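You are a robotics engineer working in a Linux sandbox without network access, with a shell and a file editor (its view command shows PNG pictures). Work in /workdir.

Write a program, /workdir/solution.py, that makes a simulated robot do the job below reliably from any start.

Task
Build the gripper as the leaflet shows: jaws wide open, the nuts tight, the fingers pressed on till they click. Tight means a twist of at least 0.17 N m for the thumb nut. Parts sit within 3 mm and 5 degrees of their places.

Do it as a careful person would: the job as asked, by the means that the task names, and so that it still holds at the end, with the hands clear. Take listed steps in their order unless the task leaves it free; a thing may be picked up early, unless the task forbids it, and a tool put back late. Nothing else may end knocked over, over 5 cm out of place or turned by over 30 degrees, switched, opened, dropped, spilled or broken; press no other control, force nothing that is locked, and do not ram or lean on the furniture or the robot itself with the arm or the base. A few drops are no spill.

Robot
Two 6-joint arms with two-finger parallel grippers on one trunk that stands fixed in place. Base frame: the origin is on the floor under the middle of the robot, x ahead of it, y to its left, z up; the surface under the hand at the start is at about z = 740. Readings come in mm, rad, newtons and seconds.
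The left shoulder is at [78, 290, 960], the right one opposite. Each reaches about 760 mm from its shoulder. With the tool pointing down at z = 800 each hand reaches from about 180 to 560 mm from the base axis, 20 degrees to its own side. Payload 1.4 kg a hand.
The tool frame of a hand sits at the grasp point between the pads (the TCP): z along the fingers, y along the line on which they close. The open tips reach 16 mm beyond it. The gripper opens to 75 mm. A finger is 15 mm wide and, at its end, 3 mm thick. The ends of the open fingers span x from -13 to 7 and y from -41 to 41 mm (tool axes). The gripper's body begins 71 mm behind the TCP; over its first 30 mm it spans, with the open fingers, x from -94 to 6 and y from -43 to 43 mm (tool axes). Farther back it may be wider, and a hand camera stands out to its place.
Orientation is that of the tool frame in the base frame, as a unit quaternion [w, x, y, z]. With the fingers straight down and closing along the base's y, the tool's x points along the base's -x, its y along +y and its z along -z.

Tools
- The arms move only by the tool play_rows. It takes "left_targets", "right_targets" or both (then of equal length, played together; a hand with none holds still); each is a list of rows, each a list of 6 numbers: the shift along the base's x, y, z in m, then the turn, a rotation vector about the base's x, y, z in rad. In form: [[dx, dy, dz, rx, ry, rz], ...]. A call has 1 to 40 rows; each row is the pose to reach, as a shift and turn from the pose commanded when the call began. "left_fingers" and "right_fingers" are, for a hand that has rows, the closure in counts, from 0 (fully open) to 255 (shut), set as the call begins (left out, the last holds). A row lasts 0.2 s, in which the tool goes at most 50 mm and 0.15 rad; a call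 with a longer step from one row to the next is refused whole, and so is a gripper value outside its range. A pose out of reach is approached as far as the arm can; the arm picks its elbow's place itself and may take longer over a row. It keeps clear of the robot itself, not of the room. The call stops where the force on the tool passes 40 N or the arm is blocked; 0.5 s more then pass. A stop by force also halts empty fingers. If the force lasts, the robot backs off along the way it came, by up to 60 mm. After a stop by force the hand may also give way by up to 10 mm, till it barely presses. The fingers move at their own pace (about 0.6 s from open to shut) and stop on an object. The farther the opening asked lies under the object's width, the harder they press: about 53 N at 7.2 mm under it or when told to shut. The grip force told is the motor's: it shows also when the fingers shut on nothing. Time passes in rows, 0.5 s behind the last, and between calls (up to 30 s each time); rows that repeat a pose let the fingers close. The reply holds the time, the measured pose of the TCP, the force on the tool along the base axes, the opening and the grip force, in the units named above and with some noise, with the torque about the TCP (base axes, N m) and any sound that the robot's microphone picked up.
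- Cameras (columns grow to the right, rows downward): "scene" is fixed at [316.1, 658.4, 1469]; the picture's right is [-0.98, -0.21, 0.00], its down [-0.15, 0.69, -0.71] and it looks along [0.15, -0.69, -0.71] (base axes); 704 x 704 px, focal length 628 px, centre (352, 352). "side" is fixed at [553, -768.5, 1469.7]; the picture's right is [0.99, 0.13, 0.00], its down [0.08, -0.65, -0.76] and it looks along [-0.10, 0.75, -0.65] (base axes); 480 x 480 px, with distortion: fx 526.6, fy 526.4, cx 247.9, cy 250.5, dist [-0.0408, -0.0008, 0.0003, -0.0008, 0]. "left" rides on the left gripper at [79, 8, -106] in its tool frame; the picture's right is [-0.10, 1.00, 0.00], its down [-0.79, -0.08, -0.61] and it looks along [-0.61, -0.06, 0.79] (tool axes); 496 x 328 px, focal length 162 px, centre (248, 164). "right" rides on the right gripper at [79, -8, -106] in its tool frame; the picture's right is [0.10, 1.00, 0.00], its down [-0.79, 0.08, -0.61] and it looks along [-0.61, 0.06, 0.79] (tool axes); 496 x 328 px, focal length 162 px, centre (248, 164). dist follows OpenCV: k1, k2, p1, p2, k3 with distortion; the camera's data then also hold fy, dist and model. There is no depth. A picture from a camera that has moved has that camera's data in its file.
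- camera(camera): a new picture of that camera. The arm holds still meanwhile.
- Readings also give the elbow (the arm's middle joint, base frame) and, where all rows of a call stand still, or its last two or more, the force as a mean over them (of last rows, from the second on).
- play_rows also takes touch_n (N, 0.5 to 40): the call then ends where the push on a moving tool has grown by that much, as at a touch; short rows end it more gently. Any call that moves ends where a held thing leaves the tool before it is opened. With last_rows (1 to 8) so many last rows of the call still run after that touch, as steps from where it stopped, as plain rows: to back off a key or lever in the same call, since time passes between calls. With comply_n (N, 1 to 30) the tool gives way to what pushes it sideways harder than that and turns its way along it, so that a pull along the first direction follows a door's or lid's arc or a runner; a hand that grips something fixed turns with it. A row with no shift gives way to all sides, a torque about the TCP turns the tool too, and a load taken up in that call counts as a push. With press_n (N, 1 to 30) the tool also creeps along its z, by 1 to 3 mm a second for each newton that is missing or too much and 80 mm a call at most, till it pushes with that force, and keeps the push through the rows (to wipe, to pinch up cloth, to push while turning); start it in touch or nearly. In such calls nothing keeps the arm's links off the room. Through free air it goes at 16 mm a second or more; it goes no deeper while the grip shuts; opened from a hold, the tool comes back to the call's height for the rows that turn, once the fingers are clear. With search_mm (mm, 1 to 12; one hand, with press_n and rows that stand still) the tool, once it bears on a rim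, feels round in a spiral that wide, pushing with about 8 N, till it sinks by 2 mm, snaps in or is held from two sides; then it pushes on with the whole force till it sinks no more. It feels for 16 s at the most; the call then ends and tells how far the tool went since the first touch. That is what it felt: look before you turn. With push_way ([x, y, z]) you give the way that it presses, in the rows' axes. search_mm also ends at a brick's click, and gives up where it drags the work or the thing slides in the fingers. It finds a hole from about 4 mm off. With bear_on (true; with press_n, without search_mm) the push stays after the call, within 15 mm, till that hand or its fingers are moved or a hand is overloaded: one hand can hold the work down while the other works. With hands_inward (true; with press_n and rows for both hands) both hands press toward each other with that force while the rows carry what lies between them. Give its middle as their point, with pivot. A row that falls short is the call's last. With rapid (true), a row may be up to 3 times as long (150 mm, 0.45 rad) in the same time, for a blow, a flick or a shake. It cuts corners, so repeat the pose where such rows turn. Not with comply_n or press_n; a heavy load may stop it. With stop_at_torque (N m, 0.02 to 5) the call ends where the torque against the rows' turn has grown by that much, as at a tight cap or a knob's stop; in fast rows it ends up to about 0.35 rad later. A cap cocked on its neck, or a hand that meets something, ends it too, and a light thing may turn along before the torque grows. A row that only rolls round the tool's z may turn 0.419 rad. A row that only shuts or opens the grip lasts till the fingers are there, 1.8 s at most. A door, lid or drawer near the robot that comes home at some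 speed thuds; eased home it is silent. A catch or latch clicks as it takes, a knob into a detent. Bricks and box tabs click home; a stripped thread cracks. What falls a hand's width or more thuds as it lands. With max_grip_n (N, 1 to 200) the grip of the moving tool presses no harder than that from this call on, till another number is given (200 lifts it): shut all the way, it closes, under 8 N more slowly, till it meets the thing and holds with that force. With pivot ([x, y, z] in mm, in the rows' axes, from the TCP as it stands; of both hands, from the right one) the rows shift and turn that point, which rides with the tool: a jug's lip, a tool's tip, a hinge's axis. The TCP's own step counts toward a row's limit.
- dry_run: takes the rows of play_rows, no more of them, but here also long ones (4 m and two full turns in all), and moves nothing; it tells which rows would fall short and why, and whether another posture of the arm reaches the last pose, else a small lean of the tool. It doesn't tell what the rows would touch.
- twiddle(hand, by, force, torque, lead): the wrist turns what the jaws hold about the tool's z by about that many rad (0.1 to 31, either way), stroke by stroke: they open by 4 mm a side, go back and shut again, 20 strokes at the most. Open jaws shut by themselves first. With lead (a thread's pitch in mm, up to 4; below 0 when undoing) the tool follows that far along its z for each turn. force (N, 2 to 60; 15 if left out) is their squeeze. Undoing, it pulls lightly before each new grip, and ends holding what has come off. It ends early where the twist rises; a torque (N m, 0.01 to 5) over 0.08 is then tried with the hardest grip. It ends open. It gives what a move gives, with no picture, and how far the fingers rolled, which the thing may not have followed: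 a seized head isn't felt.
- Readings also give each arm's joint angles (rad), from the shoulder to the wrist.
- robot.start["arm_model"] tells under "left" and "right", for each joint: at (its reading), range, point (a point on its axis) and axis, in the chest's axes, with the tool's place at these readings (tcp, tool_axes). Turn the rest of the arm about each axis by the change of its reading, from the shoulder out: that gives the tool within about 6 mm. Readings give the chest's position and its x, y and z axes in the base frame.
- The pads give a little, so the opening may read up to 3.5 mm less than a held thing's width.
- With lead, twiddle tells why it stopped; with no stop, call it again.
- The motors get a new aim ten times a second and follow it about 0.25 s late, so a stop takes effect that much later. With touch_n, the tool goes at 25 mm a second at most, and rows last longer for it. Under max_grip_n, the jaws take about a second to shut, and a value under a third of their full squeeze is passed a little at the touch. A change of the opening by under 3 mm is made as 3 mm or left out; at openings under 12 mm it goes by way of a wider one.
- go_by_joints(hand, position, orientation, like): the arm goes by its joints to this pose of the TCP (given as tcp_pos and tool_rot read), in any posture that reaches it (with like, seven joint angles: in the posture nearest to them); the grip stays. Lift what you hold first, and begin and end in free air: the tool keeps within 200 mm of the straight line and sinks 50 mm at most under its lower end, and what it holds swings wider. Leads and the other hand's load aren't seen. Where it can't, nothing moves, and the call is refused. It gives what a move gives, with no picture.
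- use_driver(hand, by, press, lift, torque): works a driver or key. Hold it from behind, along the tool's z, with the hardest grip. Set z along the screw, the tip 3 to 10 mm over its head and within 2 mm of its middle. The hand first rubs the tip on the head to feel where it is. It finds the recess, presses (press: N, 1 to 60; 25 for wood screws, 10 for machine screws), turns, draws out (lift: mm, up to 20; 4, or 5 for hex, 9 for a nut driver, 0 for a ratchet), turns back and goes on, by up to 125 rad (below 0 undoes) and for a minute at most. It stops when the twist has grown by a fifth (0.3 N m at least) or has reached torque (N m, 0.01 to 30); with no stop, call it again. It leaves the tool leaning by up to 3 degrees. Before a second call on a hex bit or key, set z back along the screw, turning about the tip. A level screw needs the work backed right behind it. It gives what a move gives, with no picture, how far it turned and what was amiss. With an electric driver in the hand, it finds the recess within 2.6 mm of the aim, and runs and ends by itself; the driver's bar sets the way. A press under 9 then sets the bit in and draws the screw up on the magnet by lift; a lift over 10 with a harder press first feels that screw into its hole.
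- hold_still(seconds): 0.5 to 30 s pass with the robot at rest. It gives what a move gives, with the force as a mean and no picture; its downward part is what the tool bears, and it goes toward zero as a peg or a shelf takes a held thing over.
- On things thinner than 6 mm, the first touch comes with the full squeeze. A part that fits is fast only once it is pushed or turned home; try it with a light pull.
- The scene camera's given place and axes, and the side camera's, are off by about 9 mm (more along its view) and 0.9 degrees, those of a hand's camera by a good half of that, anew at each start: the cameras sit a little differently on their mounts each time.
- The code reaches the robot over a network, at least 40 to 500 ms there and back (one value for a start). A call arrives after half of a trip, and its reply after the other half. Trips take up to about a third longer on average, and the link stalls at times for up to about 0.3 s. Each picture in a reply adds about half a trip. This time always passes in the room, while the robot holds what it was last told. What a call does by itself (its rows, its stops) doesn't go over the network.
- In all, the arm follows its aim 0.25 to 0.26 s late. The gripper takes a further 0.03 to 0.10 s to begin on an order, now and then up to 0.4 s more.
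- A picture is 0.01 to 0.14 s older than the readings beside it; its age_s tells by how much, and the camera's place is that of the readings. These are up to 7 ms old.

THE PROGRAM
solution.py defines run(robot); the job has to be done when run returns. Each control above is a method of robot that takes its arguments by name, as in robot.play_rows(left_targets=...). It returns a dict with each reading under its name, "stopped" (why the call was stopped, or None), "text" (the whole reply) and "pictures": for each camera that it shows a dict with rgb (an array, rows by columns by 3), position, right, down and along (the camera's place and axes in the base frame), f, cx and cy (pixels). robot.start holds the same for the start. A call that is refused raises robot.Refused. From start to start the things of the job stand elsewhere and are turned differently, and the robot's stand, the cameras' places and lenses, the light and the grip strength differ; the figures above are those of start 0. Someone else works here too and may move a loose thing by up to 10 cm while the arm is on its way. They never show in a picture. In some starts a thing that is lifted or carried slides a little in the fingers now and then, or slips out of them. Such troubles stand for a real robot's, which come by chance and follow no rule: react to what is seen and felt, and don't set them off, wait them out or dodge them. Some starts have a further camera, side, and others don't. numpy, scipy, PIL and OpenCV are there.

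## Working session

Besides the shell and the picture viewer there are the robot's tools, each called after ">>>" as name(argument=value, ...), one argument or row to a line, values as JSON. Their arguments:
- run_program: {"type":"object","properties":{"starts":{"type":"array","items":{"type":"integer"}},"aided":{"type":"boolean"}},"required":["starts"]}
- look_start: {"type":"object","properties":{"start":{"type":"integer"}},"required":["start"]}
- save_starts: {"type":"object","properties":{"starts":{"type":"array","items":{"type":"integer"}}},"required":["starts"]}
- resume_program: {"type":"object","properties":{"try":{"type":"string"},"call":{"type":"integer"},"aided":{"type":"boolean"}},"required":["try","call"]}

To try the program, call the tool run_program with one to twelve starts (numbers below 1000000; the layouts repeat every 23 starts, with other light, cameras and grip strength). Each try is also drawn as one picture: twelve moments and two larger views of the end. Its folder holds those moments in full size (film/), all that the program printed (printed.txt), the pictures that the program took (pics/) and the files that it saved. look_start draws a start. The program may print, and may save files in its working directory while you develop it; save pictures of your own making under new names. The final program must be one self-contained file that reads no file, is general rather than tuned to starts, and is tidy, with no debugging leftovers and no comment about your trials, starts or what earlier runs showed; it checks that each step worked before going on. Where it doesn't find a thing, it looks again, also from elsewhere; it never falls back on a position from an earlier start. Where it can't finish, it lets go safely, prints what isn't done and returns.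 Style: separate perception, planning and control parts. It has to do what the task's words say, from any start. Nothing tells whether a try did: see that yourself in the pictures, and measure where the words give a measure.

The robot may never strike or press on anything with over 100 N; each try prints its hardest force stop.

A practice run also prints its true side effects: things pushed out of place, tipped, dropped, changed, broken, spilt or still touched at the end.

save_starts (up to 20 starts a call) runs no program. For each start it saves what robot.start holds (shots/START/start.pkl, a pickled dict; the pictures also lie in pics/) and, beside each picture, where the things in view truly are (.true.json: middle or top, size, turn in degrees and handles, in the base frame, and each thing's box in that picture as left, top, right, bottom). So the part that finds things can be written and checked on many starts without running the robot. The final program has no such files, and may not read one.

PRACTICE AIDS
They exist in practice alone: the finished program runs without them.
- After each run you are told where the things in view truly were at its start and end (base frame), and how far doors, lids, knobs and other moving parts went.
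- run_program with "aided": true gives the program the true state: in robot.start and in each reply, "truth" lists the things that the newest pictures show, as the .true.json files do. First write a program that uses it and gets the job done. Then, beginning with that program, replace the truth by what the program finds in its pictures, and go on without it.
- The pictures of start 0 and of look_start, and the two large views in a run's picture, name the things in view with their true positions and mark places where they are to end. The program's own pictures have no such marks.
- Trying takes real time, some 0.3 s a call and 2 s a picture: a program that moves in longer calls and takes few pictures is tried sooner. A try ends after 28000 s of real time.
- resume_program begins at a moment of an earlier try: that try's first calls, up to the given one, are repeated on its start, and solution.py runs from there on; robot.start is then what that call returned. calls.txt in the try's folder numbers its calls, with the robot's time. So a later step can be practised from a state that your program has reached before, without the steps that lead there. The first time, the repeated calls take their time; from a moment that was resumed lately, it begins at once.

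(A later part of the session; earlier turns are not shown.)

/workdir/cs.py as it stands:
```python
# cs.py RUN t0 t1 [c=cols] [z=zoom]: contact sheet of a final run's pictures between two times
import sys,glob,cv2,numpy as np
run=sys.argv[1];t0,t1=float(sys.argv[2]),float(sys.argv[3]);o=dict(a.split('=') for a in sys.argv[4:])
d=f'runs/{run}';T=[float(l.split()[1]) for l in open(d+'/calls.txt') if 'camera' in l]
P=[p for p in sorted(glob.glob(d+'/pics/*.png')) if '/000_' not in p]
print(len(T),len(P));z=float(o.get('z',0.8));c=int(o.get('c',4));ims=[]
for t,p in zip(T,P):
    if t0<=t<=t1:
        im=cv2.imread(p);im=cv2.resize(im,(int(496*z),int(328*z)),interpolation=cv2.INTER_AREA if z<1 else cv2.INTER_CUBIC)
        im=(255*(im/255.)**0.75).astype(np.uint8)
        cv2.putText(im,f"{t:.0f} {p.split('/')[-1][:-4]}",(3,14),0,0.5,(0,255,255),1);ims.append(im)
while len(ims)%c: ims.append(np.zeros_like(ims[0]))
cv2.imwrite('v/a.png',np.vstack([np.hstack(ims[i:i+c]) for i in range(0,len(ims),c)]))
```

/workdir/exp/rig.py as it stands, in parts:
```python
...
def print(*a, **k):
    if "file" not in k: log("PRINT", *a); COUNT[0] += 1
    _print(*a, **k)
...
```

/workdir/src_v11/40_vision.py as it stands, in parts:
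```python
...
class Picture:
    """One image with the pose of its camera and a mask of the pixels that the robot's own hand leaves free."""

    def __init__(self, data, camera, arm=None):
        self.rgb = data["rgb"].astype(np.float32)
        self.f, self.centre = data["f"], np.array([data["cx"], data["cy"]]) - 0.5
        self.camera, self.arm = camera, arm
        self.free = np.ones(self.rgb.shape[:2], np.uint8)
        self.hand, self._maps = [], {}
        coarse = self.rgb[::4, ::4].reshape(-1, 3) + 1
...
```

>>> run_program(
  starts=[152,153,154,155,156,157,158,159,160,161,162,163],
  aided=false,
)

```text
start 152: the program ran to its end; ended at 1883 s after 774 calls; force stops 0; side effects: none; picture: runs/033_start152/film.png
truly, at the start (base frame, mm): gripper palm middle [506.0, 95.0, 760.0], turned -96.0 degrees; pinion middle [561.0, -87.0, 746.0], turned -129.0 degrees; toothed rack middle [689.0, 71.0, 757.0], turned -87.0 degrees; finger pad middle [495.0, 369.0, 753.0], turned 146.0 degrees; keeper strip middle [601.0, -193.0, 752.0], turned -87.0 degrees; toothed rack middle [341.0, 168.0, 757.0], turned 108.0 degrees; finger pad middle [402.0, 243.0, 753.0], turned 100.0 degrees; keeper strip middle [663.0, -190.0, 752.0], turned -87.0 degrees; guide wheel middle [519.0, -253.0, 746.0], turned -17.0 degrees; guide wheel middle [357.0, -125.0, 746.0], turned -167.0 degrees; guide wheel middle [474.0, -74.0, 746.0], turned 80.0 degrees; guide wheel middle [492.0, -204.0, 746.0], turned -51.0 degrees; gripper finger middle [508.0, 265.0, 750.0], turned 174.0 degrees; gripper finger middle [392.0, 372.0, 750.0], turned -160.0 degrees; thumb nut middle [563.0, -31.0, 747.0], turned -42.0 degrees; thumb nut middle [326.0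, 43.0, 747.0], turned -7.0 degrees
truly, at the end (base frame, mm): gripper palm middle [353.0, 0.0, 760.0], turned 165.0 degrees; pinion middle [353.0, 0.0, 758.0], turned -41.0 degrees; toothed rack middle [339.0, -22.0, 770.0], turned -15.0 degrees; finger pad middle [407.0, -14.0, 824.0], turned 167.0 degrees; keeper strip middle [342.0, -46.0, 768.0], turned -14.0 degrees; toothed rack middle [368.0, 21.0, 770.0], turned 165.0 degrees; finger pad middle [301.0, 13.0, 824.0], turned -14.0 degrees; keeper strip middle [365.0, 44.0, 768.0], turned -15.0 degrees; guide wheel middle [391.0, 38.0, 758.0], turned -21.0 degrees; guide wheel middle [316.0, -39.0, 758.0], turned 179.0 degrees; guide wheel middle [368.0, -52.0, 758.0], turned 37.0 degrees; guide wheel middle [339.0, 52.0, 758.0], turned -51.0 degrees; gripper finger middle [410.0, -2.0, 803.0], turned 166.0 degrees; gripper finger middle [298.0, 2.0, 803.0], turned -14.0 degrees; thumb nut middle [391.0, 38.0, 778.0], turned 43.0 degrees; thumb nut middle [339.0, 51.0, 778.0], turned 63.0 degrees
Trouble with the keeper: the keeper did not enter
The gripper is built.

start 153: the program ran to its end; ended at 2116 s after 838 calls; force stops 0; side effects: none; picture: runs/033_start153/film.png
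truly, at the start (base frame, mm): gripper palm middle [518.0, -98.0, 760.0], turned -92.0 degrees; pinion middle [411.0, 27.0, 746.0], turned -39.0 degrees; toothed rack middle [511.0, 206.0, 757.0], turned -97.0 degrees; finger pad middle [578.0, 81.0, 753.0], turned 104.0 degrees; keeper strip middle [544.0, -368.0, 752.0], turned -71.0 degrees; toothed rack middle [285.0, -58.0, 757.0], turned 89.0 degrees; finger pad middle [634.0, 6.0, 753.0], turned 55.0 degrees; keeper strip middle [602.0, -348.0, 752.0], turned -71.0 degrees; guide wheel middle [643.0, -480.0, 746.0], turned 2.0 degrees; guide wheel middle [473.0, -252.0, 746.0], turned -86.0 degrees; guide wheel middle [386.0, -445.0, 746.0], turned -43.0 degrees; guide wheel middle [497.0, -491.0, 746.0], turned -110.0 degrees; gripper finger middle [654.0, -185.0, 750.0], turned 165.0 degrees; gripper finger middle [346.0, 280.0, 750.0], turned 125.0 degrees; thumb nut middle [361.0, -339.0, 747.0], turned -33.0 degrees; thumb nut middle [420.0, -506.0, 747.0], turned -172.0 degrees
truly, at the end (base frame, mm): gripper palm middle [335.0, 130.0, 760.0], turned 14.0 degrees; pinion middle [335.0, 130.0, 758.0], turned -16.0 degrees; toothed rack middle [332.0, 104.0, 770.0], turned 14.0 degrees; finger pad middle [282.0, 117.0, 824.0], turned 14.0 degrees; keeper strip middle [346.0, 85.0, 768.0], turned 14.0 degrees; toothed rack middle [338.0, 156.0, 770.0], turned -166.0 degrees; finger pad middle [389.0, 144.0, 824.0], turned 13.0 degrees; keeper strip middle [323.0, 175.0, 768.0], turned -166.0 degrees; guide wheel middle [350.0, 182.0, 758.0], turned 64.0 degrees; guide wheel middle [373.0, 92.0, 758.0], turned -54.0 degrees; guide wheel middle [298.0, 169.0, 758.0], turned -56.0 degrees; gripper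 finger middle [386.0, 155.0, 803.0], turned -166.0 degrees; gripper finger middle [285.0, 105.0, 803.0], turned 14.0 degrees; thumb nut middle [320.0, 79.0, 778.0], turned 126.0 degrees; thumb nut middle [373.0, 92.0, 778.0], turned -105.0 degrees; thumb nut middle [298.0, 169.0, 778.0], turned 99.0 degrees
Trouble with the keeper: the jaws did not shut on the keeper as they should
Trouble with the nut: the nut slipped out
Trouble with the nut: the nut slipped out
Trouble with the finger: a pose was out of reach
Trouble with the finger: the finger has slid in the jaws
The gripper is built.

start 154: the program ran to its end; ended at 1759 s after 705 calls; force stops 2, the hardest at 40 N; side effects: none; picture: runs/033_start154/film.png
truly, at the start (base frame, mm): gripper palm middle [515.0, 211.0, 760.0], turned 98.0 degrees; pinion middle [612.0, -245.0, 746.0], turned -108.0 degrees; toothed rack middle [453.0, -7.0, 757.0], turned -119.0 degrees; finger pad middle [559.0, 359.0, 753.0], turned 58.0 degrees; keeper strip middle [569.0, -128.0, 752.0], turned -100.0 degrees; toothed rack middle [367.0, 159.0, 757.0], turned -136.0 degrees; finger pad middle [472.0, 382.0, 753.0], turned 172.0 degrees; keeper strip middle [630.0, -139.0, 752.0], turned -100.0 degrees; guide wheel middle [620.0, 64.0, 746.0], turned 17.0 degrees; guide wheel middle [669.0, 112.0, 746.0], turned -73.0 degrees; guide wheel middle [296.0, -50.0, 746.0], turned -109.0 degrees; guide wheel middle [379.0, -193.0, 746.0], turned -131.0 degrees; gripper finger middle [546.0, 478.0, 750.0], turned 125.0 degrees; gripper finger middle [356.0, 279.0, 750.0], turned 86.0 degrees; thumb nut middle [270.0, -167.0, 747.0], turned 58.0 degrees; thumb nut middle [505.0, -95.0, 747.0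], turned 28.0 degrees
truly, at the end (base frame, mm): gripper palm middle [350.0, -5.0, 760.0], turned 73.0 degrees; pinion middle [350.0, -5.0, 758.0], turned -76.0 degrees; toothed rack middle [329.0, 11.0, 770.0], turned -106.0 degrees; finger pad middle [334.0, -58.0, 824.0], turned 73.0 degrees; keeper strip middle [305.0, 8.0, 768.0], turned -107.0 degrees; toothed rack middle [370.0, -21.0, 770.0], turned 73.0 degrees; finger pad middle [365.0, 49.0, 824.0], turned 74.0 degrees; keeper strip middle [394.0, -19.0, 768.0], turned -107.0 degrees; guide wheel middle [402.0, 8.0, 758.0], turned -57.0 degrees; guide wheel middle [313.0, 34.0, 758.0], turned -51.0 degrees; guide wheel middle [298.0, -18.0, 758.0], turned -94.0 degrees; guide wheel middle [387.0, -44.0, 758.0], turned -99.0 degrees; gripper finger middle [353.0, 52.0, 803.0], turned -106.0 degrees; gripper finger middle [345.0, -61.0, 803.0], turned 73.0 degrees; thumb nut middle [387.0, -44.0, 778.0], turned 130.0 degrees; thumb nut middle [402.0, 7.0, 778.0], turned -158.0 degrees
Trouble with the finger: stopped in row 10 (left hand): the force on the tool passed its limit at 40 N (the readings are from after the stop); the commanded pose is now the measured one
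Trouble with the finger: stopped in row 12 (left hand): the force on the tool passed its limit at 40 N (the readings are from after the stop); the commanded pose is now the measured one
The gripper is built.

start 155: the program ran to its end; ended at 1807 s after 705 calls; force stops 0; side effects: none; picture: runs/033_start155/film.png
truly, at the start (base frame, mm): gripper palm middle [482.0, 132.0, 760.0], turned -97.0 degrees; pinion middle [363.0, 232.0, 746.0], turned 59.0 degrees; toothed rack middle [344.0, 329.0, 757.0], turned 91.0 degrees; finger pad middle [437.0, 367.0, 753.0], turned 127.0 degrees; keeper strip middle [519.0, -116.0, 752.0], turned -87.0 degrees; toothed rack middle [608.0, 385.0, 757.0], turned -155.0 degrees; finger pad middle [421.0, 308.0, 753.0], turned 177.0 degrees; keeper strip middle [581.0, -112.0, 752.0], turned -87.0 degrees; guide wheel middle [659.0, 184.0, 746.0], turned -35.0 degrees; guide wheel middle [315.0, 84.0, 746.0], turned -138.0 degrees; guide wheel middle [525.0, -291.0, 746.0], turned 58.0 degrees; guide wheel middle [591.0, 2.0, 746.0], turned -13.0 degrees; gripper finger middle [610.0, 83.0, 750.0], turned 80.0 degrees; gripper finger middle [548.0, 281.0, 750.0], turned -135.0 degrees; thumb nut middle [462.0, 316.0, 747.0], turned 108.0 degrees; thumb nut middle [425.0, -69.0, 747.0], turned 8.0 degrees
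truly, at the end (base frame, mm): gripper palm middle [392.0, 15.0, 760.0], turned -149.0 degrees; pinion middle [392.0, 15.0, 758.0], turned 89.0 degrees; toothed rack middle [388.0, 41.0, 770.0], turned -149.0 degrees; finger pad middle [345.0, -13.0, 824.0], turned 30.0 degrees; keeper strip middle [369.0, 55.0, 768.0], turned -149.0 degrees; toothed rack middle [396.0, -11.0, 770.0], turned 30.0 degrees; finger pad middle [439.0, 44.0, 824.0], turned -150.0 degrees; keeper strip middle [416.0, -25.0, 768.0], turned 30.0 degrees; guide wheel middle [392.0, 69.0, 758.0], turned -23.0 degrees; guide wheel middle [392.0, -39.0, 758.0], turned -154.0 degrees; guide wheel middle [345.0, 41.0, 758.0], turned 113.0 degrees; guide wheel middle [439.0, -12.0, 758.0], turned 6.0 degrees; gripper finger middle [351.0, -24.0, 803.0], turned 30.0 degrees; gripper finger middle [433.0, 54.0, 803.0], turned -150.0 degrees; thumb nut middle [345.0, 41.0, 778.0], turned 132.0 degrees; thumb nut middle [392.0, -39.0, 778.0], turned 95.0 degrees
Trouble with the finger: the finger slipped out
Trouble with the pad: the pad has slid in the jaws
The gripper is built.

start 156: the program ran to its end; ended at 1820 s after 729 calls; force stops 0; side effects: none; picture: runs/033_start156/film.png
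truly, at the start (base frame, mm): gripper palm middle [508.0, 15.0, 760.0], turned -91.0 degrees; pinion middle [312.0, -398.0, 746.0], turned 53.0 degrees; toothed rack middle [322.0, -50.0, 757.0], turned 55.0 degrees; finger pad middle [473.0, 150.0, 753.0], turned 14.0 degrees; keeper strip middle [465.0, -189.0, 752.0], turned -86.0 degrees; toothed rack middle [629.0, -77.0, 757.0], turned 125.0 degrees; finger pad middle [361.0, 175.0, 753.0], turned 134.0 degrees; keeper strip middle [527.0, -185.0, 752.0], turned -86.0 degrees; guide wheel middle [631.0, -235.0, 746.0], turned -151.0 degrees; guide wheel middle [640.0, -319.0, 746.0], turned 17.0 degrees; guide wheel middle [665.0, -417.0, 746.0], turned -52.0 degrees; guide wheel middle [279.0, -305.0, 746.0], turned -62.0 degrees; gripper finger middle [478.0, 402.0, 750.0], turned -12.0 degrees; gripper finger middle [611.0, 192.0, 750.0], turned 84.0 degrees; thumb nut middle [399.0, -12.0, 747.0], turned -115.0 degrees; thumb nut middle [537.0, 164.0, 747.0], turned 138.0 degrees
truly, at the end (base frame, mm): gripper palm middle [340.0, 70.0, 760.0], turned -163.0 degrees; pinion middle [340.0, 70.0, 758.0], turned 107.0 degrees; toothed rack middle [339.0, 45.0, 770.0], turned 17.0 degrees; finger pad middle [287.0, 55.0, 824.0], turned 17.0 degrees; keeper strip middle [353.0, 26.0, 768.0], turned -164.0 degrees; toothed rack middle [342.0, 96.0, 770.0], turned -163.0 degrees; finger pad middle [394.0, 87.0, 824.0], turned -162.0 degrees; keeper strip middle [327.0, 115.0, 768.0], turned -163.0 degrees; guide wheel middle [379.0, 34.0, 758.0], turned -137.0 degrees; guide wheel middle [353.0, 123.0, 758.0], turned 63.0 degrees; guide wheel middle [301.0, 107.0, 758.0], turned 25.0 degrees; guide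 wheel middle [328.0, 18.0, 758.0], turned -61.0 degrees; gripper finger middle [291.0, 43.0, 803.0], turned 17.0 degrees; gripper finger middle [390.0, 98.0, 803.0], turned -163.0 degrees; thumb nut middle [353.0, 122.0, 778.0], turned -92.0 degrees; thumb nut middle [301.0, 107.0, 778.0], turned 99.0 degrees
Trouble with the wheel: the wheel has slid in the jaws
Trouble with the wheel: a pose was out of reach
The gripper is built.

start 157: the program ran to its end; ended at 1908 s after 708 calls; force stops 0; side effects: none; picture: runs/033_start157/film.png
truly, at the start (base frame, mm): gripper palm middle [603.0, -7.0, 760.0], turned 93.0 degrees; pinion middle [400.0, -271.0, 746.0], turned -63.0 degrees; toothed rack middle [464.0, 270.0, 757.0], turned -22.0 degrees; finger pad middle [635.0, 176.0, 753.0], turned -54.0 degrees; keeper strip middle [497.0, -278.0, 752.0], turned -63.0 degrees; toothed rack middle [711.0, 250.0, 757.0], turned 12.0 degrees; finger pad middle [475.0, 206.0, 753.0], turned 153.0 degrees; keeper strip middle [552.0, -249.0, 752.0], turned -63.0 degrees; guide wheel middle [477.0, -110.0, 746.0], turned 24.0 degrees; guide wheel middle [352.0, -478.0, 746.0], turned -106.0 degrees; guide wheel middle [309.0, -217.0, 746.0], turned 92.0 degrees; guide wheel middle [624.0, -349.0, 746.0], turned -47.0 degrees; gripper finger middle [465.0, 92.0, 750.0], turned -69.0 degrees; gripper finger middle [468.0, -31.0, 750.0], turned 53.0 degrees; thumb nut middle [445.0, -461.0, 747.0], turned -84.0 degrees; thumb nut middle [737.0, -298.0, 747.0], turned 26.0 degrees
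truly, at the end (base frame, mm): gripper palm middle [339.0, -8.0, 760.0], turned 136.0 degrees; pinion middle [339.0, -8.0, 758.0], turned -102.0 degrees; toothed rack middle [316.0, -20.0, 770.0], turned -44.0 degrees; finger pad middle [378.0, -47.0, 824.0], turned -43.0 degrees; keeper strip middle [307.0, -42.0, 768.0], turned -44.0 degrees; toothed rack middle [362.0, 3.0, 770.0], turned 136.0 degrees; finger pad middle [300.0, 30.0, 824.0], turned 136.0 degrees; keeper strip middle [371.0, 25.0, 768.0], turned -44.0 degrees; guide wheel middle [391.0, 7.0, 758.0], turned -36.0 degrees; guide wheel middle [326.0, -60.0, 758.0], turned 29.0 degrees; guide wheel middle [287.0, -23.0, 758.0], turned 64.0 degrees; guide wheel middle [352.0, 44.0, 758.0], turned 57.0 degrees; gripper finger middle [292.0, 21.0, 803.0], turned -44.0 degrees; gripper finger middle [387.0, -38.0, 803.0], turned 137.0 degrees; thumb nut middle [287.0, -23.0, 778.0], turned 62.0 degrees; thumb nut middle [390.0, 6.0, 778.0], turned 110.0 degrees
The gripper is built.

start 158: the program ran to its end; ended at 1900 s after 726 calls; force stops 0; side effects: none; picture: runs/033_start158/film.png
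truly, at the start (base frame, mm): gripper palm middle [474.0, -47.0, 760.0], turned 107.0 degrees; pinion middle [320.0, -392.0, 746.0], turned 161.0 degrees; toothed rack middle [546.0, 124.0, 757.0], turned -154.0 degrees; finger pad middle [342.0, -101.0, 753.0], turned -176.0 degrees; keeper strip middle [452.0, -299.0, 752.0], turned -94.0 degrees; toothed rack middle [395.0, 112.0, 757.0], turned 13.0 degrees; finger pad middle [581.0, 188.0, 753.0], turned -171.0 degrees; keeper strip middle [514.0, -304.0, 752.0], turned -94.0 degrees; guide wheel middle [652.0, 14.0, 746.0], turned 127.0 degrees; guide wheel middle [359.0, -168.0, 746.0], turned 42.0 degrees; guide wheel middle [363.0, -295.0, 746.0], turned -48.0 degrees; guide wheel middle [634.0, -452.0, 746.0], turned 22.0 degrees; gripper finger middle [362.0, 246.0, 750.0], turned -118.0 degrees; gripper finger middle [539.0, 293.0, 750.0], turned -43.0 degrees; thumb nut middle [563.0, -188.0, 747.0], turned -156.0 degrees; thumb nut middle [674.0, -120.0, 747.0], turned 99.0 degrees
truly, at the end (base frame, mm): gripper palm middle [351.0, -6.0, 760.0], turned 164.0 degrees; pinion middle [351.0, -6.0, 758.0], turned 163.0 degrees; toothed rack middle [367.0, 16.0, 770.0], turned 164.0 degrees; finger pad middle [298.0, 11.0, 824.0], turned 163.0 degrees; keeper strip middle [338.0, -51.0, 768.0], turned 163.0 degrees; toothed rack middle [335.0, -26.0, 770.0], turned -17.0 degrees; finger pad middle [404.0, -21.0, 824.0], turned 163.0 degrees; keeper strip middle [364.0, 38.0, 768.0], turned 164.0 degrees; guide wheel middle [390.0, 31.0, 758.0], turned 97.0 degrees; guide wheel middle [338.0, 47.0, 758.0], turned 6.0 degrees; guide wheel middle [312.0, -43.0, 758.0], turned -34.0 degrees; guide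 wheel middle [364.0, -58.0, 758.0], turned 52.0 degrees; gripper finger middle [407.0, -9.0, 803.0], turned 163.0 degrees; gripper finger middle [295.0, -1.0, 803.0], turned -17.0 degrees; thumb nut middle [312.0, -43.0, 778.0], turned -162.0 degrees; thumb nut middle [390.0, 31.0, 778.0], turned 158.0 degrees
The gripper is built.

start 159: the program ran to its end; ended at 1852 s after 728 calls; force stops 0; side effects: none; picture: runs/033_start159/film.png
truly, at the start (base frame, mm): gripper palm middle [556.0, -81.0, 760.0], turned 123.0 degrees; pinion middle [695.0, -66.0, 746.0], turned 13.0 degrees; toothed rack middle [596.0, 190.0, 757.0], turned -15.0 degrees; finger pad middle [456.0, 233.0, 753.0], turned 179.0 degrees; keeper strip middle [541.0, -315.0, 752.0], turned -85.0 degrees; toothed rack middle [463.0, 115.0, 757.0], turned 64.0 degrees; finger pad middle [528.0, 93.0, 753.0], turned -98.0 degrees; keeper strip middle [603.0, -310.0, 752.0], turned -85.0 degrees; guide wheel middle [425.0, -34.0, 746.0], turned -148.0 degrees; guide wheel middle [367.0, -350.0, 746.0], turned -172.0 degrees; guide wheel middle [291.0, -257.0, 746.0], turned -159.0 degrees; guide wheel middle [349.0, -217.0, 746.0], turned 130.0 degrees; gripper finger middle [676.0, 85.0, 750.0], turned -9.0 degrees; gripper finger middle [341.0, 263.0, 750.0], turned -142.0 degrees; thumb nut middle [671.0, -432.0, 747.0], turned 142.0 degrees; thumb nut middle [481.0, -291.0, 747.0], turned -96.0 degrees
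truly, at the end (base frame, mm): gripper palm middle [338.0, 17.0, 760.0], turned -102.0 degrees; pinion middle [338.0, 16.0, 758.0], turned -12.0 degrees; toothed rack middle [360.0, 2.0, 770.0], turned 78.0 degrees; finger pad middle [350.0, 70.0, 824.0], turned 78.0 degrees; keeper strip middle [293.0, 27.0, 768.0], turned 77.0 degrees; toothed rack middle [316.0, 30.0, 770.0], turned -102.0 degrees; finger pad middle [327.0, -38.0, 824.0], turned -102.0 degrees; keeper strip middle [383.0, 6.0, 768.0], turned 78.0 degrees; guide wheel middle [389.0, 33.0, 758.0], turned -104.0 degrees; guide wheel middle [298.0, 53.0, 758.0], turned -79.0 degrees; guide wheel middle [287.0, 0.0, 758.0], turned -111.0 degrees; guide wheel middle [378.0, -20.0, 758.0], turned 176.0 degrees; gripper finger middle [338.0, 73.0, 803.0], turned -102.0 degrees; gripper finger middle [339.0, -40.0, 803.0], turned 78.0 degrees; thumb nut middle [389.0, 33.0, 778.0], turned -118.0 degrees; thumb nut middle [299.0, 53.0, 778.0], turned 31.0 degrees
Trouble with the pinion: the jaws did not shut on the pinion as they should
The gripper is built.

start 160: the program ran to its end; ended at 1953 s after 702 calls; force stops 0; side effects: none; picture: runs/033_start160/film.png
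truly, at the start (base frame, mm): gripper palm middle [323.0, -111.0, 760.0], turned -71.0 degrees; pinion middle [621.0, -110.0, 746.0], turned -24.0 degrees; toothed rack middle [645.0, 247.0, 757.0], turned 85.0 degrees; finger pad middle [424.0, 221.0, 753.0], turned 88.0 degrees; keeper strip middle [499.0, -211.0, 752.0], turned -113.0 degrees; toothed rack middle [511.0, -99.0, 757.0], turned 21.0 degrees; finger pad middle [515.0, 26.0, 753.0], turned 10.0 degrees; keeper strip middle [555.0, -235.0, 752.0], turned -113.0 degrees; guide wheel middle [464.0, 146.0, 746.0], turned 123.0 degrees; guide wheel middle [629.0, -190.0, 746.0], turned -117.0 degrees; guide wheel middle [665.0, -335.0, 746.0], turned 103.0 degrees; guide wheel middle [467.0, -386.0, 746.0], turned -160.0 degrees; gripper finger middle [568.0, 328.0, 750.0], turned 76.0 degrees; gripper finger middle [598.0, -4.0, 750.0], turned -138.0 degrees; thumb nut middle [559.0, 139.0, 747.0], turned -159.0 degrees; thumb nut middle [537.0, -332.0, 747.0], turned 177.0 degrees
truly, at the end (base frame, mm): gripper palm middle [361.0, -1.0, 760.0], turned -121.0 degrees; pinion middle [361.0, -1.0, 758.0], turned -2.0 degrees; toothed rack middle [344.0, 19.0, 770.0], turned -120.0 degrees; finger pad middle [388.0, 46.0, 824.0], turned 59.0 degrees; keeper strip middle [321.0, 22.0, 768.0], turned -121.0 degrees; toothed rack middle [377.0, -22.0, 770.0], turned 58.0 degrees; finger pad middle [332.0, -48.0, 824.0], turned 59.0 degrees; keeper strip middle [400.0, -26.0, 768.0], turned -121.0 degrees; guide wheel middle [415.0, -3.0, 758.0], turned -87.0 degrees; guide wheel middle [387.0, -49.0, 758.0], turned 150.0 degrees; guide wheel middle [307.0, -1.0, 758.0], turned -99.0 degrees; gripper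 finger middle [342.0, -55.0, 803.0], turned 59.0 degrees; gripper finger middle [378.0, 53.0, 803.0], turned -121.0 degrees; thumb nut middle [414.0, -2.0, 778.0], turned -28.0 degrees; thumb nut middle [387.0, -49.0, 778.0], turned -98.0 degrees; thumb nut middle [307.0, -1.0, 778.0], turned 174.0 degrees
Trouble with the finger: the finger slipped out
The gripper is built.

start 161: the program ran to its end; ended at 1805 s after 690 calls; force stops 0; side effects: none; picture: runs/033_start161/film.png
truly, at the start (base frame, mm): gripper palm middle [571.0, 61.0, 760.0], turned -100.0 degrees; pinion middle [695.0, 80.0, 746.0], turned -32.0 degrees; toothed rack middle [572.0, 192.0, 757.0], turned -7.0 degrees; finger pad middle [493.0, 344.0, 753.0], turned -174.0 degrees; keeper strip middle [519.0, -195.0, 752.0], turned -92.0 degrees; toothed rack middle [553.0, 259.0, 757.0], turned 165.0 degrees; finger pad middle [459.0, 96.0, 753.0], turned -89.0 degrees; keeper strip middle [581.0, -197.0, 752.0], turned -92.0 degrees; guide wheel middle [365.0, 49.0, 746.0], turned 28.0 degrees; guide wheel middle [583.0, -338.0, 746.0], turned 160.0 degrees; guide wheel middle [608.0, -66.0, 746.0], turned -124.0 degrees; guide wheel middle [459.0, -168.0, 746.0], turned -89.0 degrees; gripper finger middle [374.0, 286.0, 750.0], turned 80.0 degrees; gripper finger middle [537.0, -90.0, 750.0], turned -82.0 degrees; thumb nut middle [464.0, -107.0, 747.0], turned -32.0 degrees; thumb nut middle [666.0, -122.0, 747.0], turned 166.0 degrees
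truly, at the end (base frame, mm): gripper palm middle [339.0, -33.0, 760.0], turned 165.0 degrees; pinion middle [339.0, -33.0, 758.0], turned -44.0 degrees; toothed rack middle [324.0, -54.0, 770.0], turned -14.0 degrees; finger pad middle [285.0, -19.0, 824.0], turned 167.0 degrees; keeper strip middle [327.0, -78.0, 768.0], turned 166.0 degrees; toothed rack middle [354.0, -11.0, 770.0], turned 165.0 degrees; finger pad middle [392.0, -47.0, 824.0], turned -15.0 degrees; keeper strip middle [351.0, 12.0, 768.0], turned -15.0 degrees; guide wheel middle [324.0, 19.0, 758.0], turned 67.0 degrees; guide wheel middle [376.0, 5.0, 758.0], turned -124.0 degrees; guide wheel middle [301.0, -71.0, 758.0], turned -88.0 degrees; gripper finger middle [283.0, -31.0, 803.0], turned -14.0 degrees; gripper finger middle [395.0, -36.0, 803.0], turned 165.0 degrees; thumb nut middle [353.0, -84.0, 778.0], turned 37.0 degrees; thumb nut middle [301.0, -71.0, 778.0], turned -126.0 degrees; thumb nut middle [324.0, 19.0, 778.0], turned -46.0 degrees
The gripper is built.

start 162: the program ran to its end; ended at 1695 s after 708 calls; force stops 0; side effects: none; picture: runs/033_start162/film.png
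truly, at the start (base frame, mm): gripper palm middle [328.0, 199.0, 760.0], turned -80.0 degrees; pinion middle [554.0, 101.0, 746.0], turned -174.0 degrees; toothed rack middle [657.0, 385.0, 757.0], turned 74.0 degrees; finger pad middle [510.0, 180.0, 753.0], turned 87.0 degrees; keeper strip middle [582.0, -226.0, 752.0], turned -98.0 degrees; toothed rack middle [608.0, 199.0, 757.0], turned -178.0 degrees; finger pad middle [443.0, 238.0, 753.0], turned -17.0 degrees; keeper strip middle [643.0, -235.0, 752.0], turned -98.0 degrees; guide wheel middle [404.0, -89.0, 746.0], turned 31.0 degrees; guide wheel middle [473.0, -107.0, 746.0], turned -99.0 degrees; guide wheel middle [478.0, -414.0, 746.0], turned 93.0 degrees; guide wheel middle [335.0, -276.0, 746.0], turned 154.0 degrees; gripper finger middle [378.0, -169.0, 750.0], turned 67.0 degrees; gripper finger middle [555.0, -106.0, 750.0], turned -6.0 degrees; thumb nut middle [571.0, 40.0, 747.0], turned 12.0 degrees; thumb nut middle [459.0, 58.0, 747.0], turned 167.0 degrees
truly, at the end (base frame, mm): gripper palm middle [337.0, 1.0, 760.0], turned -149.0 degrees; pinion middle [337.0, 1.0, 758.0], turned 121.0 degrees; toothed rack middle [342.0, -25.0, 770.0], turned 31.0 degrees; finger pad middle [289.0, -27.0, 823.0], turned 31.0 degrees; keeper strip middle [361.0, -39.0, 768.0], turned -149.0 degrees; toothed rack middle [332.0, 27.0, 770.0], turned -149.0 degrees; finger pad middle [384.0, 30.0, 824.0], turned 30.0 degrees; keeper strip middle [313.0, 40.0, 768.0], turned -149.0 degrees; guide wheel middle [290.0, 27.0, 758.0], turned 43.0 degrees; guide wheel middle [384.0, -25.0, 758.0], turned -97.0 degrees; guide wheel middle [338.0, -53.0, 758.0], turned -174.0 degrees; gripper finger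 middle [296.0, -38.0, 803.0], turned 31.0 degrees; gripper finger middle [378.0, 41.0, 803.0], turned -149.0 degrees; thumb nut middle [290.0, 26.0, 778.0], turned 67.0 degrees; thumb nut middle [336.0, 55.0, 778.0], turned -141.0 degrees; thumb nut middle [384.0, -25.0, 778.0], turned -81.0 degrees
The gripper is built.

start 163: the program ran to its end; ended at 1968 s after 789 calls; force stops 0; side effects: none; picture: runs/033_start163/film.png
truly, at the start (base frame, mm): gripper palm middle [531.0, 73.0, 760.0], turned -88.0 degrees; pinion middle [363.0, 137.0, 746.0], turned 63.0 degrees; toothed rack middle [637.0, 361.0, 757.0], turned -130.0 degrees; finger pad middle [434.0, 206.0, 753.0], turned 135.0 degrees; keeper strip middle [614.0, -184.0, 752.0], turned -100.0 degrees; toothed rack middle [298.0, 30.0, 757.0], turned -29.0 degrees; finger pad middle [655.0, 97.0, 753.0], turned 5.0 degrees; keeper strip middle [675.0, -195.0, 752.0], turned -100.0 degrees; guide wheel middle [534.0, -164.0, 746.0], turned 7.0 degrees; guide wheel middle [418.0, 127.0, 746.0], turned 12.0 degrees; guide wheel middle [284.0, -111.0, 746.0], turned -61.0 degrees; guide wheel middle [251.0, -315.0, 746.0], turned 74.0 degrees; gripper finger middle [476.0, 309.0, 750.0], turned 144.0 degrees; gripper finger middle [582.0, 243.0, 750.0], turned 86.0 degrees; thumb nut middle [492.0, 206.0, 747.0], turned 13.0 degrees; thumb nut middle [645.0, 43.0, 747.0], turned 14.0 degrees
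truly, at the end (base frame, mm): gripper palm middle [346.0, -3.0, 760.0], turned -106.0 degrees; pinion middle [346.0, -4.0, 758.0], turned 16.0 degrees; toothed rack middle [367.0, -19.0, 770.0], turned 75.0 degrees; finger pad middle [360.0, 49.0, 824.0], turned 74.0 degrees; keeper strip middle [301.0, 9.0, 768.0], turned 74.0 degrees; toothed rack middle [325.0, 12.0, 770.0], turned -106.0 degrees; finger pad middle [332.0, -57.0, 823.0], turned -105.0 degrees; keeper strip middle [390.0, -16.0, 768.0], turned 74.0 degrees; guide wheel middle [398.0, 10.0, 758.0], turned 52.0 degrees; guide wheel middle [309.0, 35.0, 758.0], turned -34.0 degrees; guide wheel middle [384.0, -42.0, 758.0], turned -49.0 degrees; guide wheel middle [294.0, -16.0, 758.0], turned -160.0 degrees; gripper finger middle [343.0, -60.0, 803.0], turned 75.0 degrees; gripper finger middle [349.0, 52.0, 803.0], turned -106.0 degrees; thumb nut middle [309.0, 35.0, 778.0], turned 50.0 degrees; thumb nut middle [398.0, 10.0, 778.0], turned 83.0 degrees
The gripper is built.
```

```bash
cd /workdir && python3 - <<'EOF'
import glob,cv2,numpy as np
pads={152:((407,-14),(301,13)),153:((282,117),(389,144)),154:((334,-58),(365,49)),155:((345,-13),(439,44)),156:((287,55),(394,87)),157:((378,-47),(300,30)),158:((298,11),(404,-21)),159:((350,70),(327,-38)),160:((388,46),(332,-48)),161:((285,-19),(392,-47)),162:((289,-27),(384,30)),163:((360,49),(332,-57))}
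print({k:round(float(np.hypot(*np.subtract(*v))),1) for k,v in pads.items()})
ims=[]
for s in range(152,164):
    P=sorted(glob.glob(f'runs/033_start{s}/pics/*.png'))
    for p in P[-3:-1]:
        im=cv2.imread(p)[0:260,98:398];im=(255*(im/255.)**0.75).astype(np.uint8)
        cv2.putText(im,f"{s}",(3,14),0,0.5,(0,255,255),1);ims.append(im)
cv2.imwrite('v/b.png',np.vstack([np.hstack(ims[i:i+6]) for i in range(0,24,6)]))
EOF
cat runs/033_start154/printed.txt | cut -c1-100; awk '$2>1330' runs/033_start154/calls.txt | tr '\n' ';' | sed 's/ s play_rows/p/g; s/ s camera/C/g; s/ s go_by_joints/J/g'; python3 cs.py 033_start154 1370 1640 z=0.7 c=5
```

```text
{152: 109.4, 153: 110.4, 154: 111.4, 155: 109.9, 156: 111.7, 157: 109.6, 158: 110.7, 159: 110.4, 160: 109.4, 161: 110.6, 162: 110.8, 163: 109.6}
Trouble with the finger: stopped in row 10 (left hand): the force on the tool passed its limit at 40
Trouble with the finger: stopped in row 12 (left hand): the force on the tool passed its limit at 40
The gripper is built.
510 1330.7p;511 1331.8p;512 1335.6p;513 1337.8p;514 1344.5p;515 1345.5p;516 1349.3p;517 1351.5p;518 1359.0p;519 1360.0p;520 1361.2p;521 1369.7p;522 1369.8C;523 1373.2p;524 1375.5p;525 1381.9p;526 1382.9p;527 1386.8p;528 1389.0p;529 1397.0p;530 1398.1p;531 1401.9p;532 1404.2p;533 1412.0p;534 1413.0p;535 1416.9p;536 1419.1p;537 1426.2p;538 1427.2p;539 1431.0p;540 1433.3p;541 1437.5p;542 1438.6p;543 1439.4J;544 1441.2p;545 1443.5p;546 1444.5p;547 1445.5p;548 1446.5p;549 1448.1p;550 1449.2p;551 1450.4p;552 1451.8p;553 1451.9C;554 1459.5p;555 1459.6C;556 1462.3p;557 1463.7p;558 1465.1p;559 1466.3p;560 1468.6J;561 1471.5p;562 1471.6C;563 1474.5p;564 1477.6p;565 1479.1p;566 1480.5p;567 1481.8p;568 1484.6J;569 1488.7p;570 1488.8C;571 1491.8p;572 1493.2p;573 1494.5p;574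 1499.6p;575 1499.7C;576 1502.4p;577 1503.9p;578 1505.1p;579 1506.3p;580 1510.5p;581 1511.3J;582 1519.0p;583 1519.1C;584 1522.2p;585 1525.4p;586 1526.8p;587 1528.1p;588 1534.6p;589 1534.7C;590 1537.5p;591 1538.9p;592 1540.1p;593 1541.3p;594 1547.1p;595 1547.2C;596 1550.3p;597 1551.7p;598 1552.9p;599 1557.4p;600 1557.5C;601 1561.0p;602 1562.5p;603 1563.9p;604 1565.4p;605 1566.8p;606 1568.8p;607 1570.3p;608 1571.7p;609 1573.1p;610 1574.4p;611 1576.2p;612 1576.3C;613 1582.4p;614 1587.3p;615 1587.4C;616 1590.8p;617 1594.1p;618 1595.6p;619 1596.8p;620 1604.2p;621 1604.5C;622 1606.9p;623 1608.3p;624 1609.8p;625 1611.0p;626 1616.8p;627 1616.9C;628 1619.8p;629 1621.3p;630 1622.5p;631 1626.8p;632 1626.9C;633 1630.4p;634 1630.5C;635 1634.3p;636 1635.8p;637 1637.2p;638 1638.6p;639 1640.1p;640 1642.1p;641 1643.6p;642 1644.9p;643 1646.3p;644 1647.5p;645 1648.7p;646 1650.3p;647 1650.5C;648 1656.2p;649 1656.3C;650 1659.4p;651 1660.8p;652 1662.3p;653 1668.0p;654 1668.1C;655 1671.3p;656 1671.5C;657 1673.9p;658 1675.4p;659 1676.8p;660 1678.2p;661 1679.7p;662 1680.7p;663 1682.1p;664 1683.1p;665 1685.5p;666 1687.0p;667 1688.4p;668 1689.8p;669 1691.0p;670 1692.5p;671 1692.6C;672 1698.0p;673 1698.2C;674 1701.4p;675 1702.8p;676 1704.2p;677 1709.6p;678 1709.7C;679 1713.1p;680 1713.2C;681 1715.5p;682 1716.9p;683 1718.3p;684 1719.8p;685 1721.2p;686 1722.2p;687 1723.6p;688 1724.7p;689 1727.1p;690 1728.5p;691 1729.5p;692 1731.0p;693 1732.4p;694 1733.6p;695 1735.2p;696 1735.3C;697 1739.2p;698 1739.3C;699 1742.7p;700 1742.8C;701 1749.4p;702 1749.5C;703 1752.0p;704 1753.2p;705 1758.5p;122 122
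```

View /workdir/v/b.png

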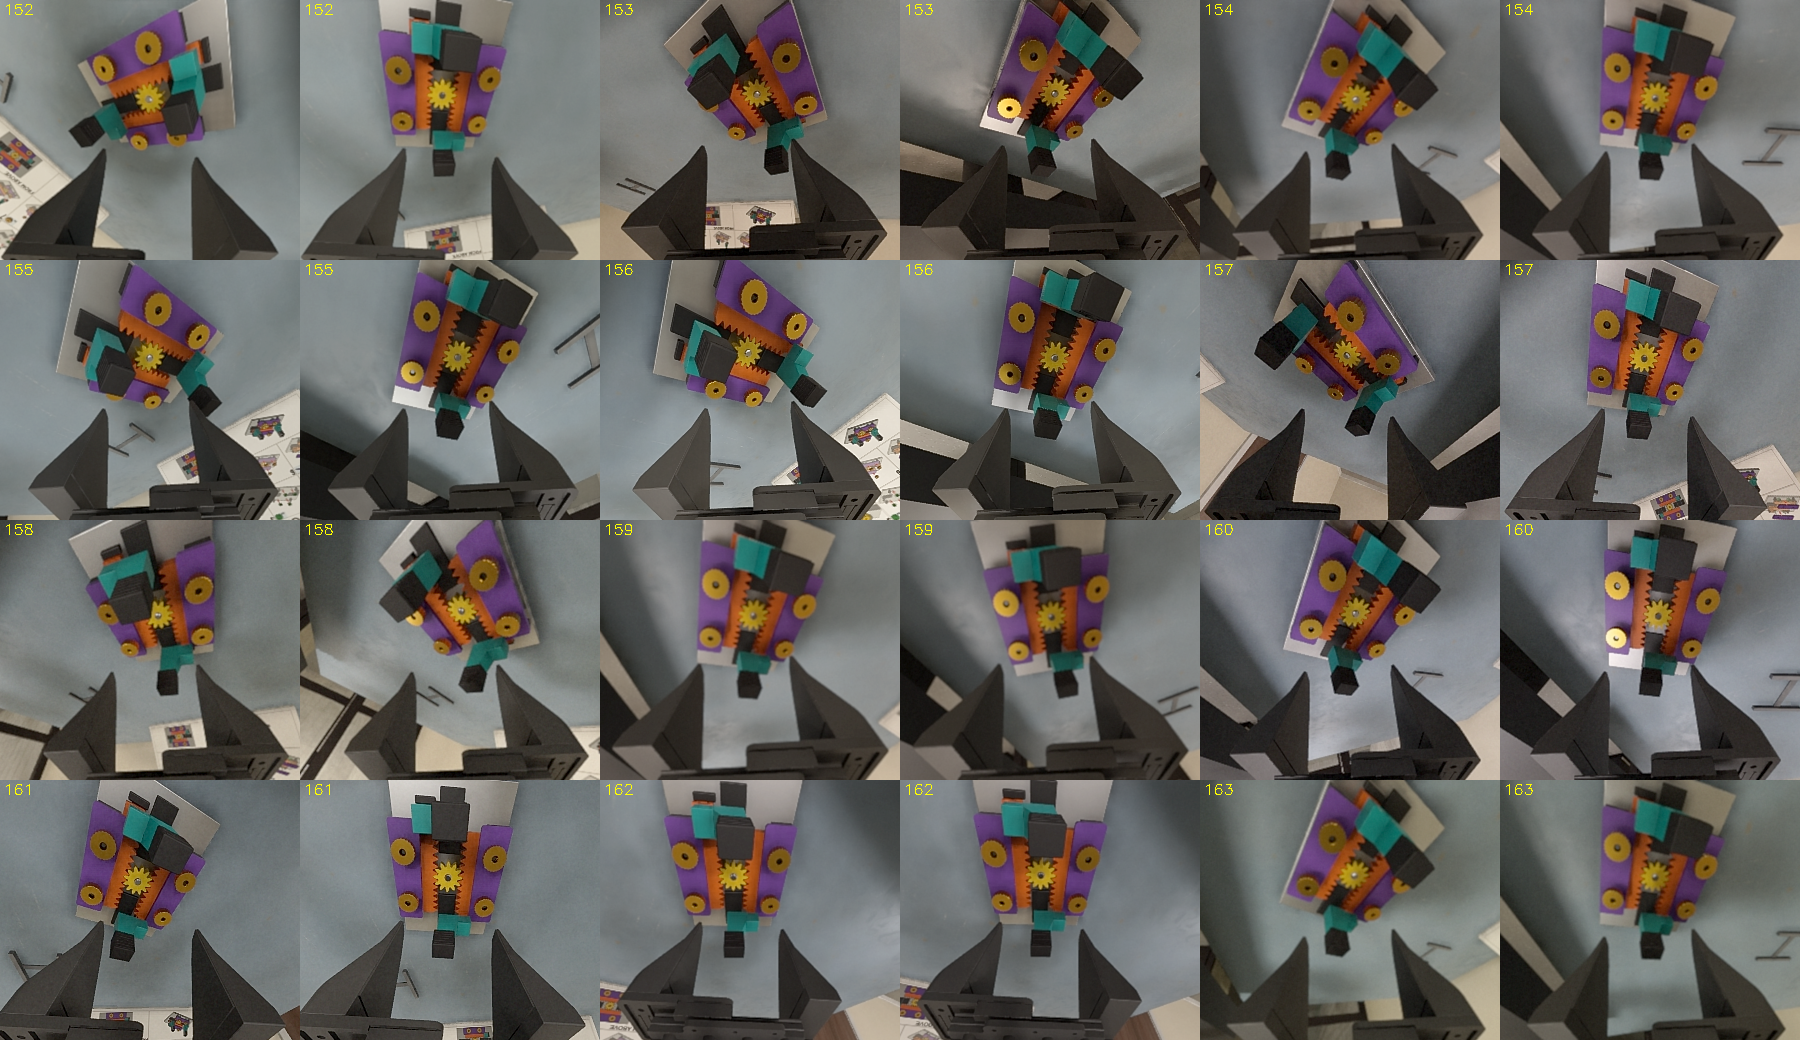

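View /workdir/v/a.png

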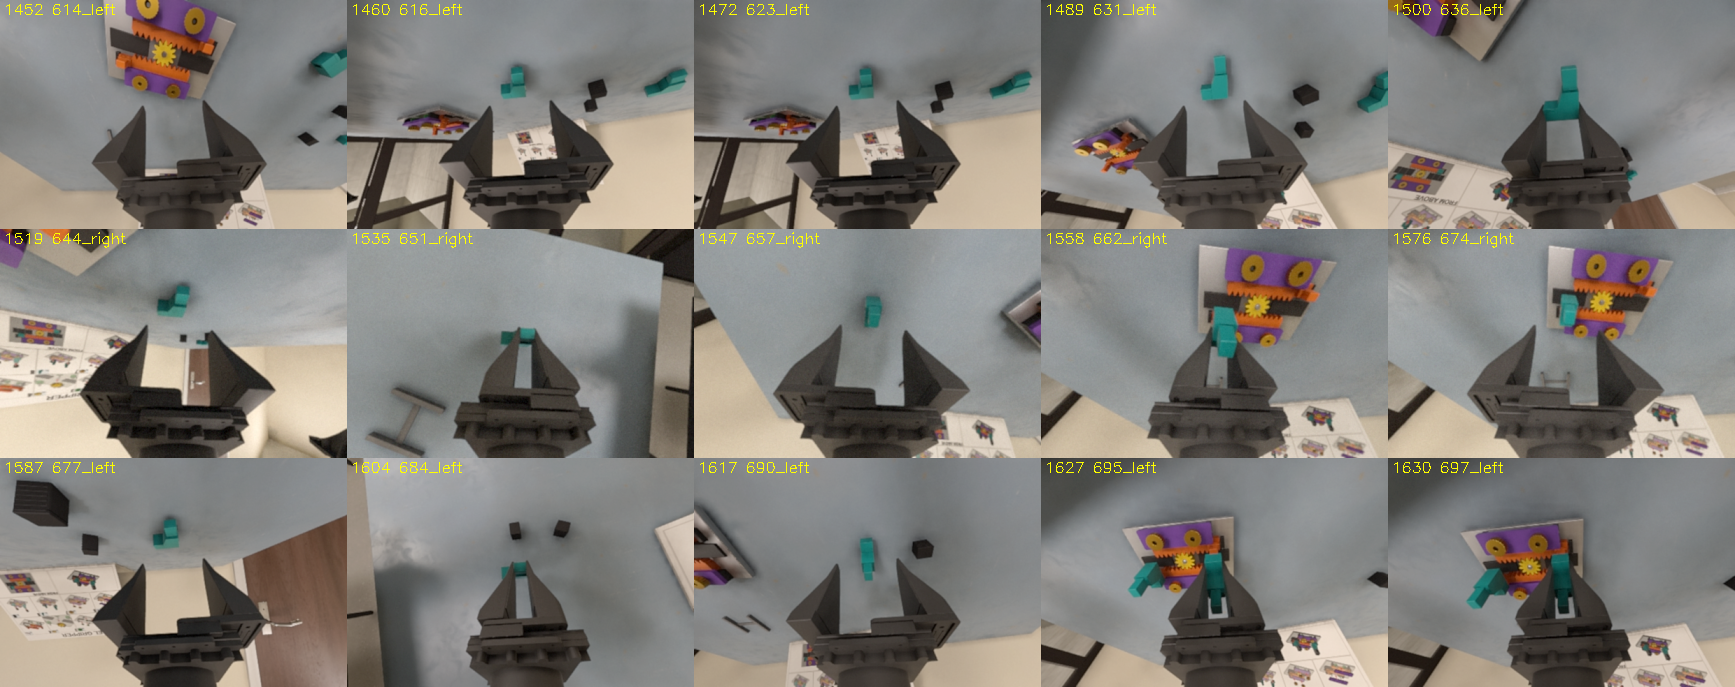

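```bash
cd /workdir && md5sum solution.py runs/033_start163/solution.py && grep -n -i -E "trial|earlier run|start [0-9]|debug|TODO|truth|pickle|open\(|imread|imwrite" solution.py | head; grep -n "^import\|^from" solution.py; cat runs/033_*/printed.txt | cut -c1-70 | sort | uniq -c
```

```text
0f90c0286a69d34bb9647e9a6c866c31  solution.py
0f90c0286a69d34bb9647e9a6c866c31  runs/033_start163/solution.py
9:import itertools
10:import math
12:import cv2
13:import numpy as np
14:from scipy.linalg import block_diag
15:from scipy.spatial.transform import Rotation
     12 The gripper is built.
      1 Trouble with the finger: a pose was out of reach
      1 Trouble with the finger: stopped in row 10 (left hand): the force on t
      1 Trouble with the finger: stopped in row 12 (left hand): the force on t
      1 Trouble with the finger: the finger has slid in the jaws
      2 Trouble with the finger: the finger slipped out
      1 Trouble with the keeper: the jaws did not shut on the keeper as they s
      1 Trouble with the keeper: the keeper did not enter
      2 Trouble with the nut: the nut slipped out
      1 Trouble with the pad: the pad has slid in the jaws
      1 Trouble with the pinion: the jaws did not shut on the pinion as they s
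      1 Trouble with the wheel: a pose was out of reach
      1 Trouble with the wheel: the wheel has slid in the jaws
```

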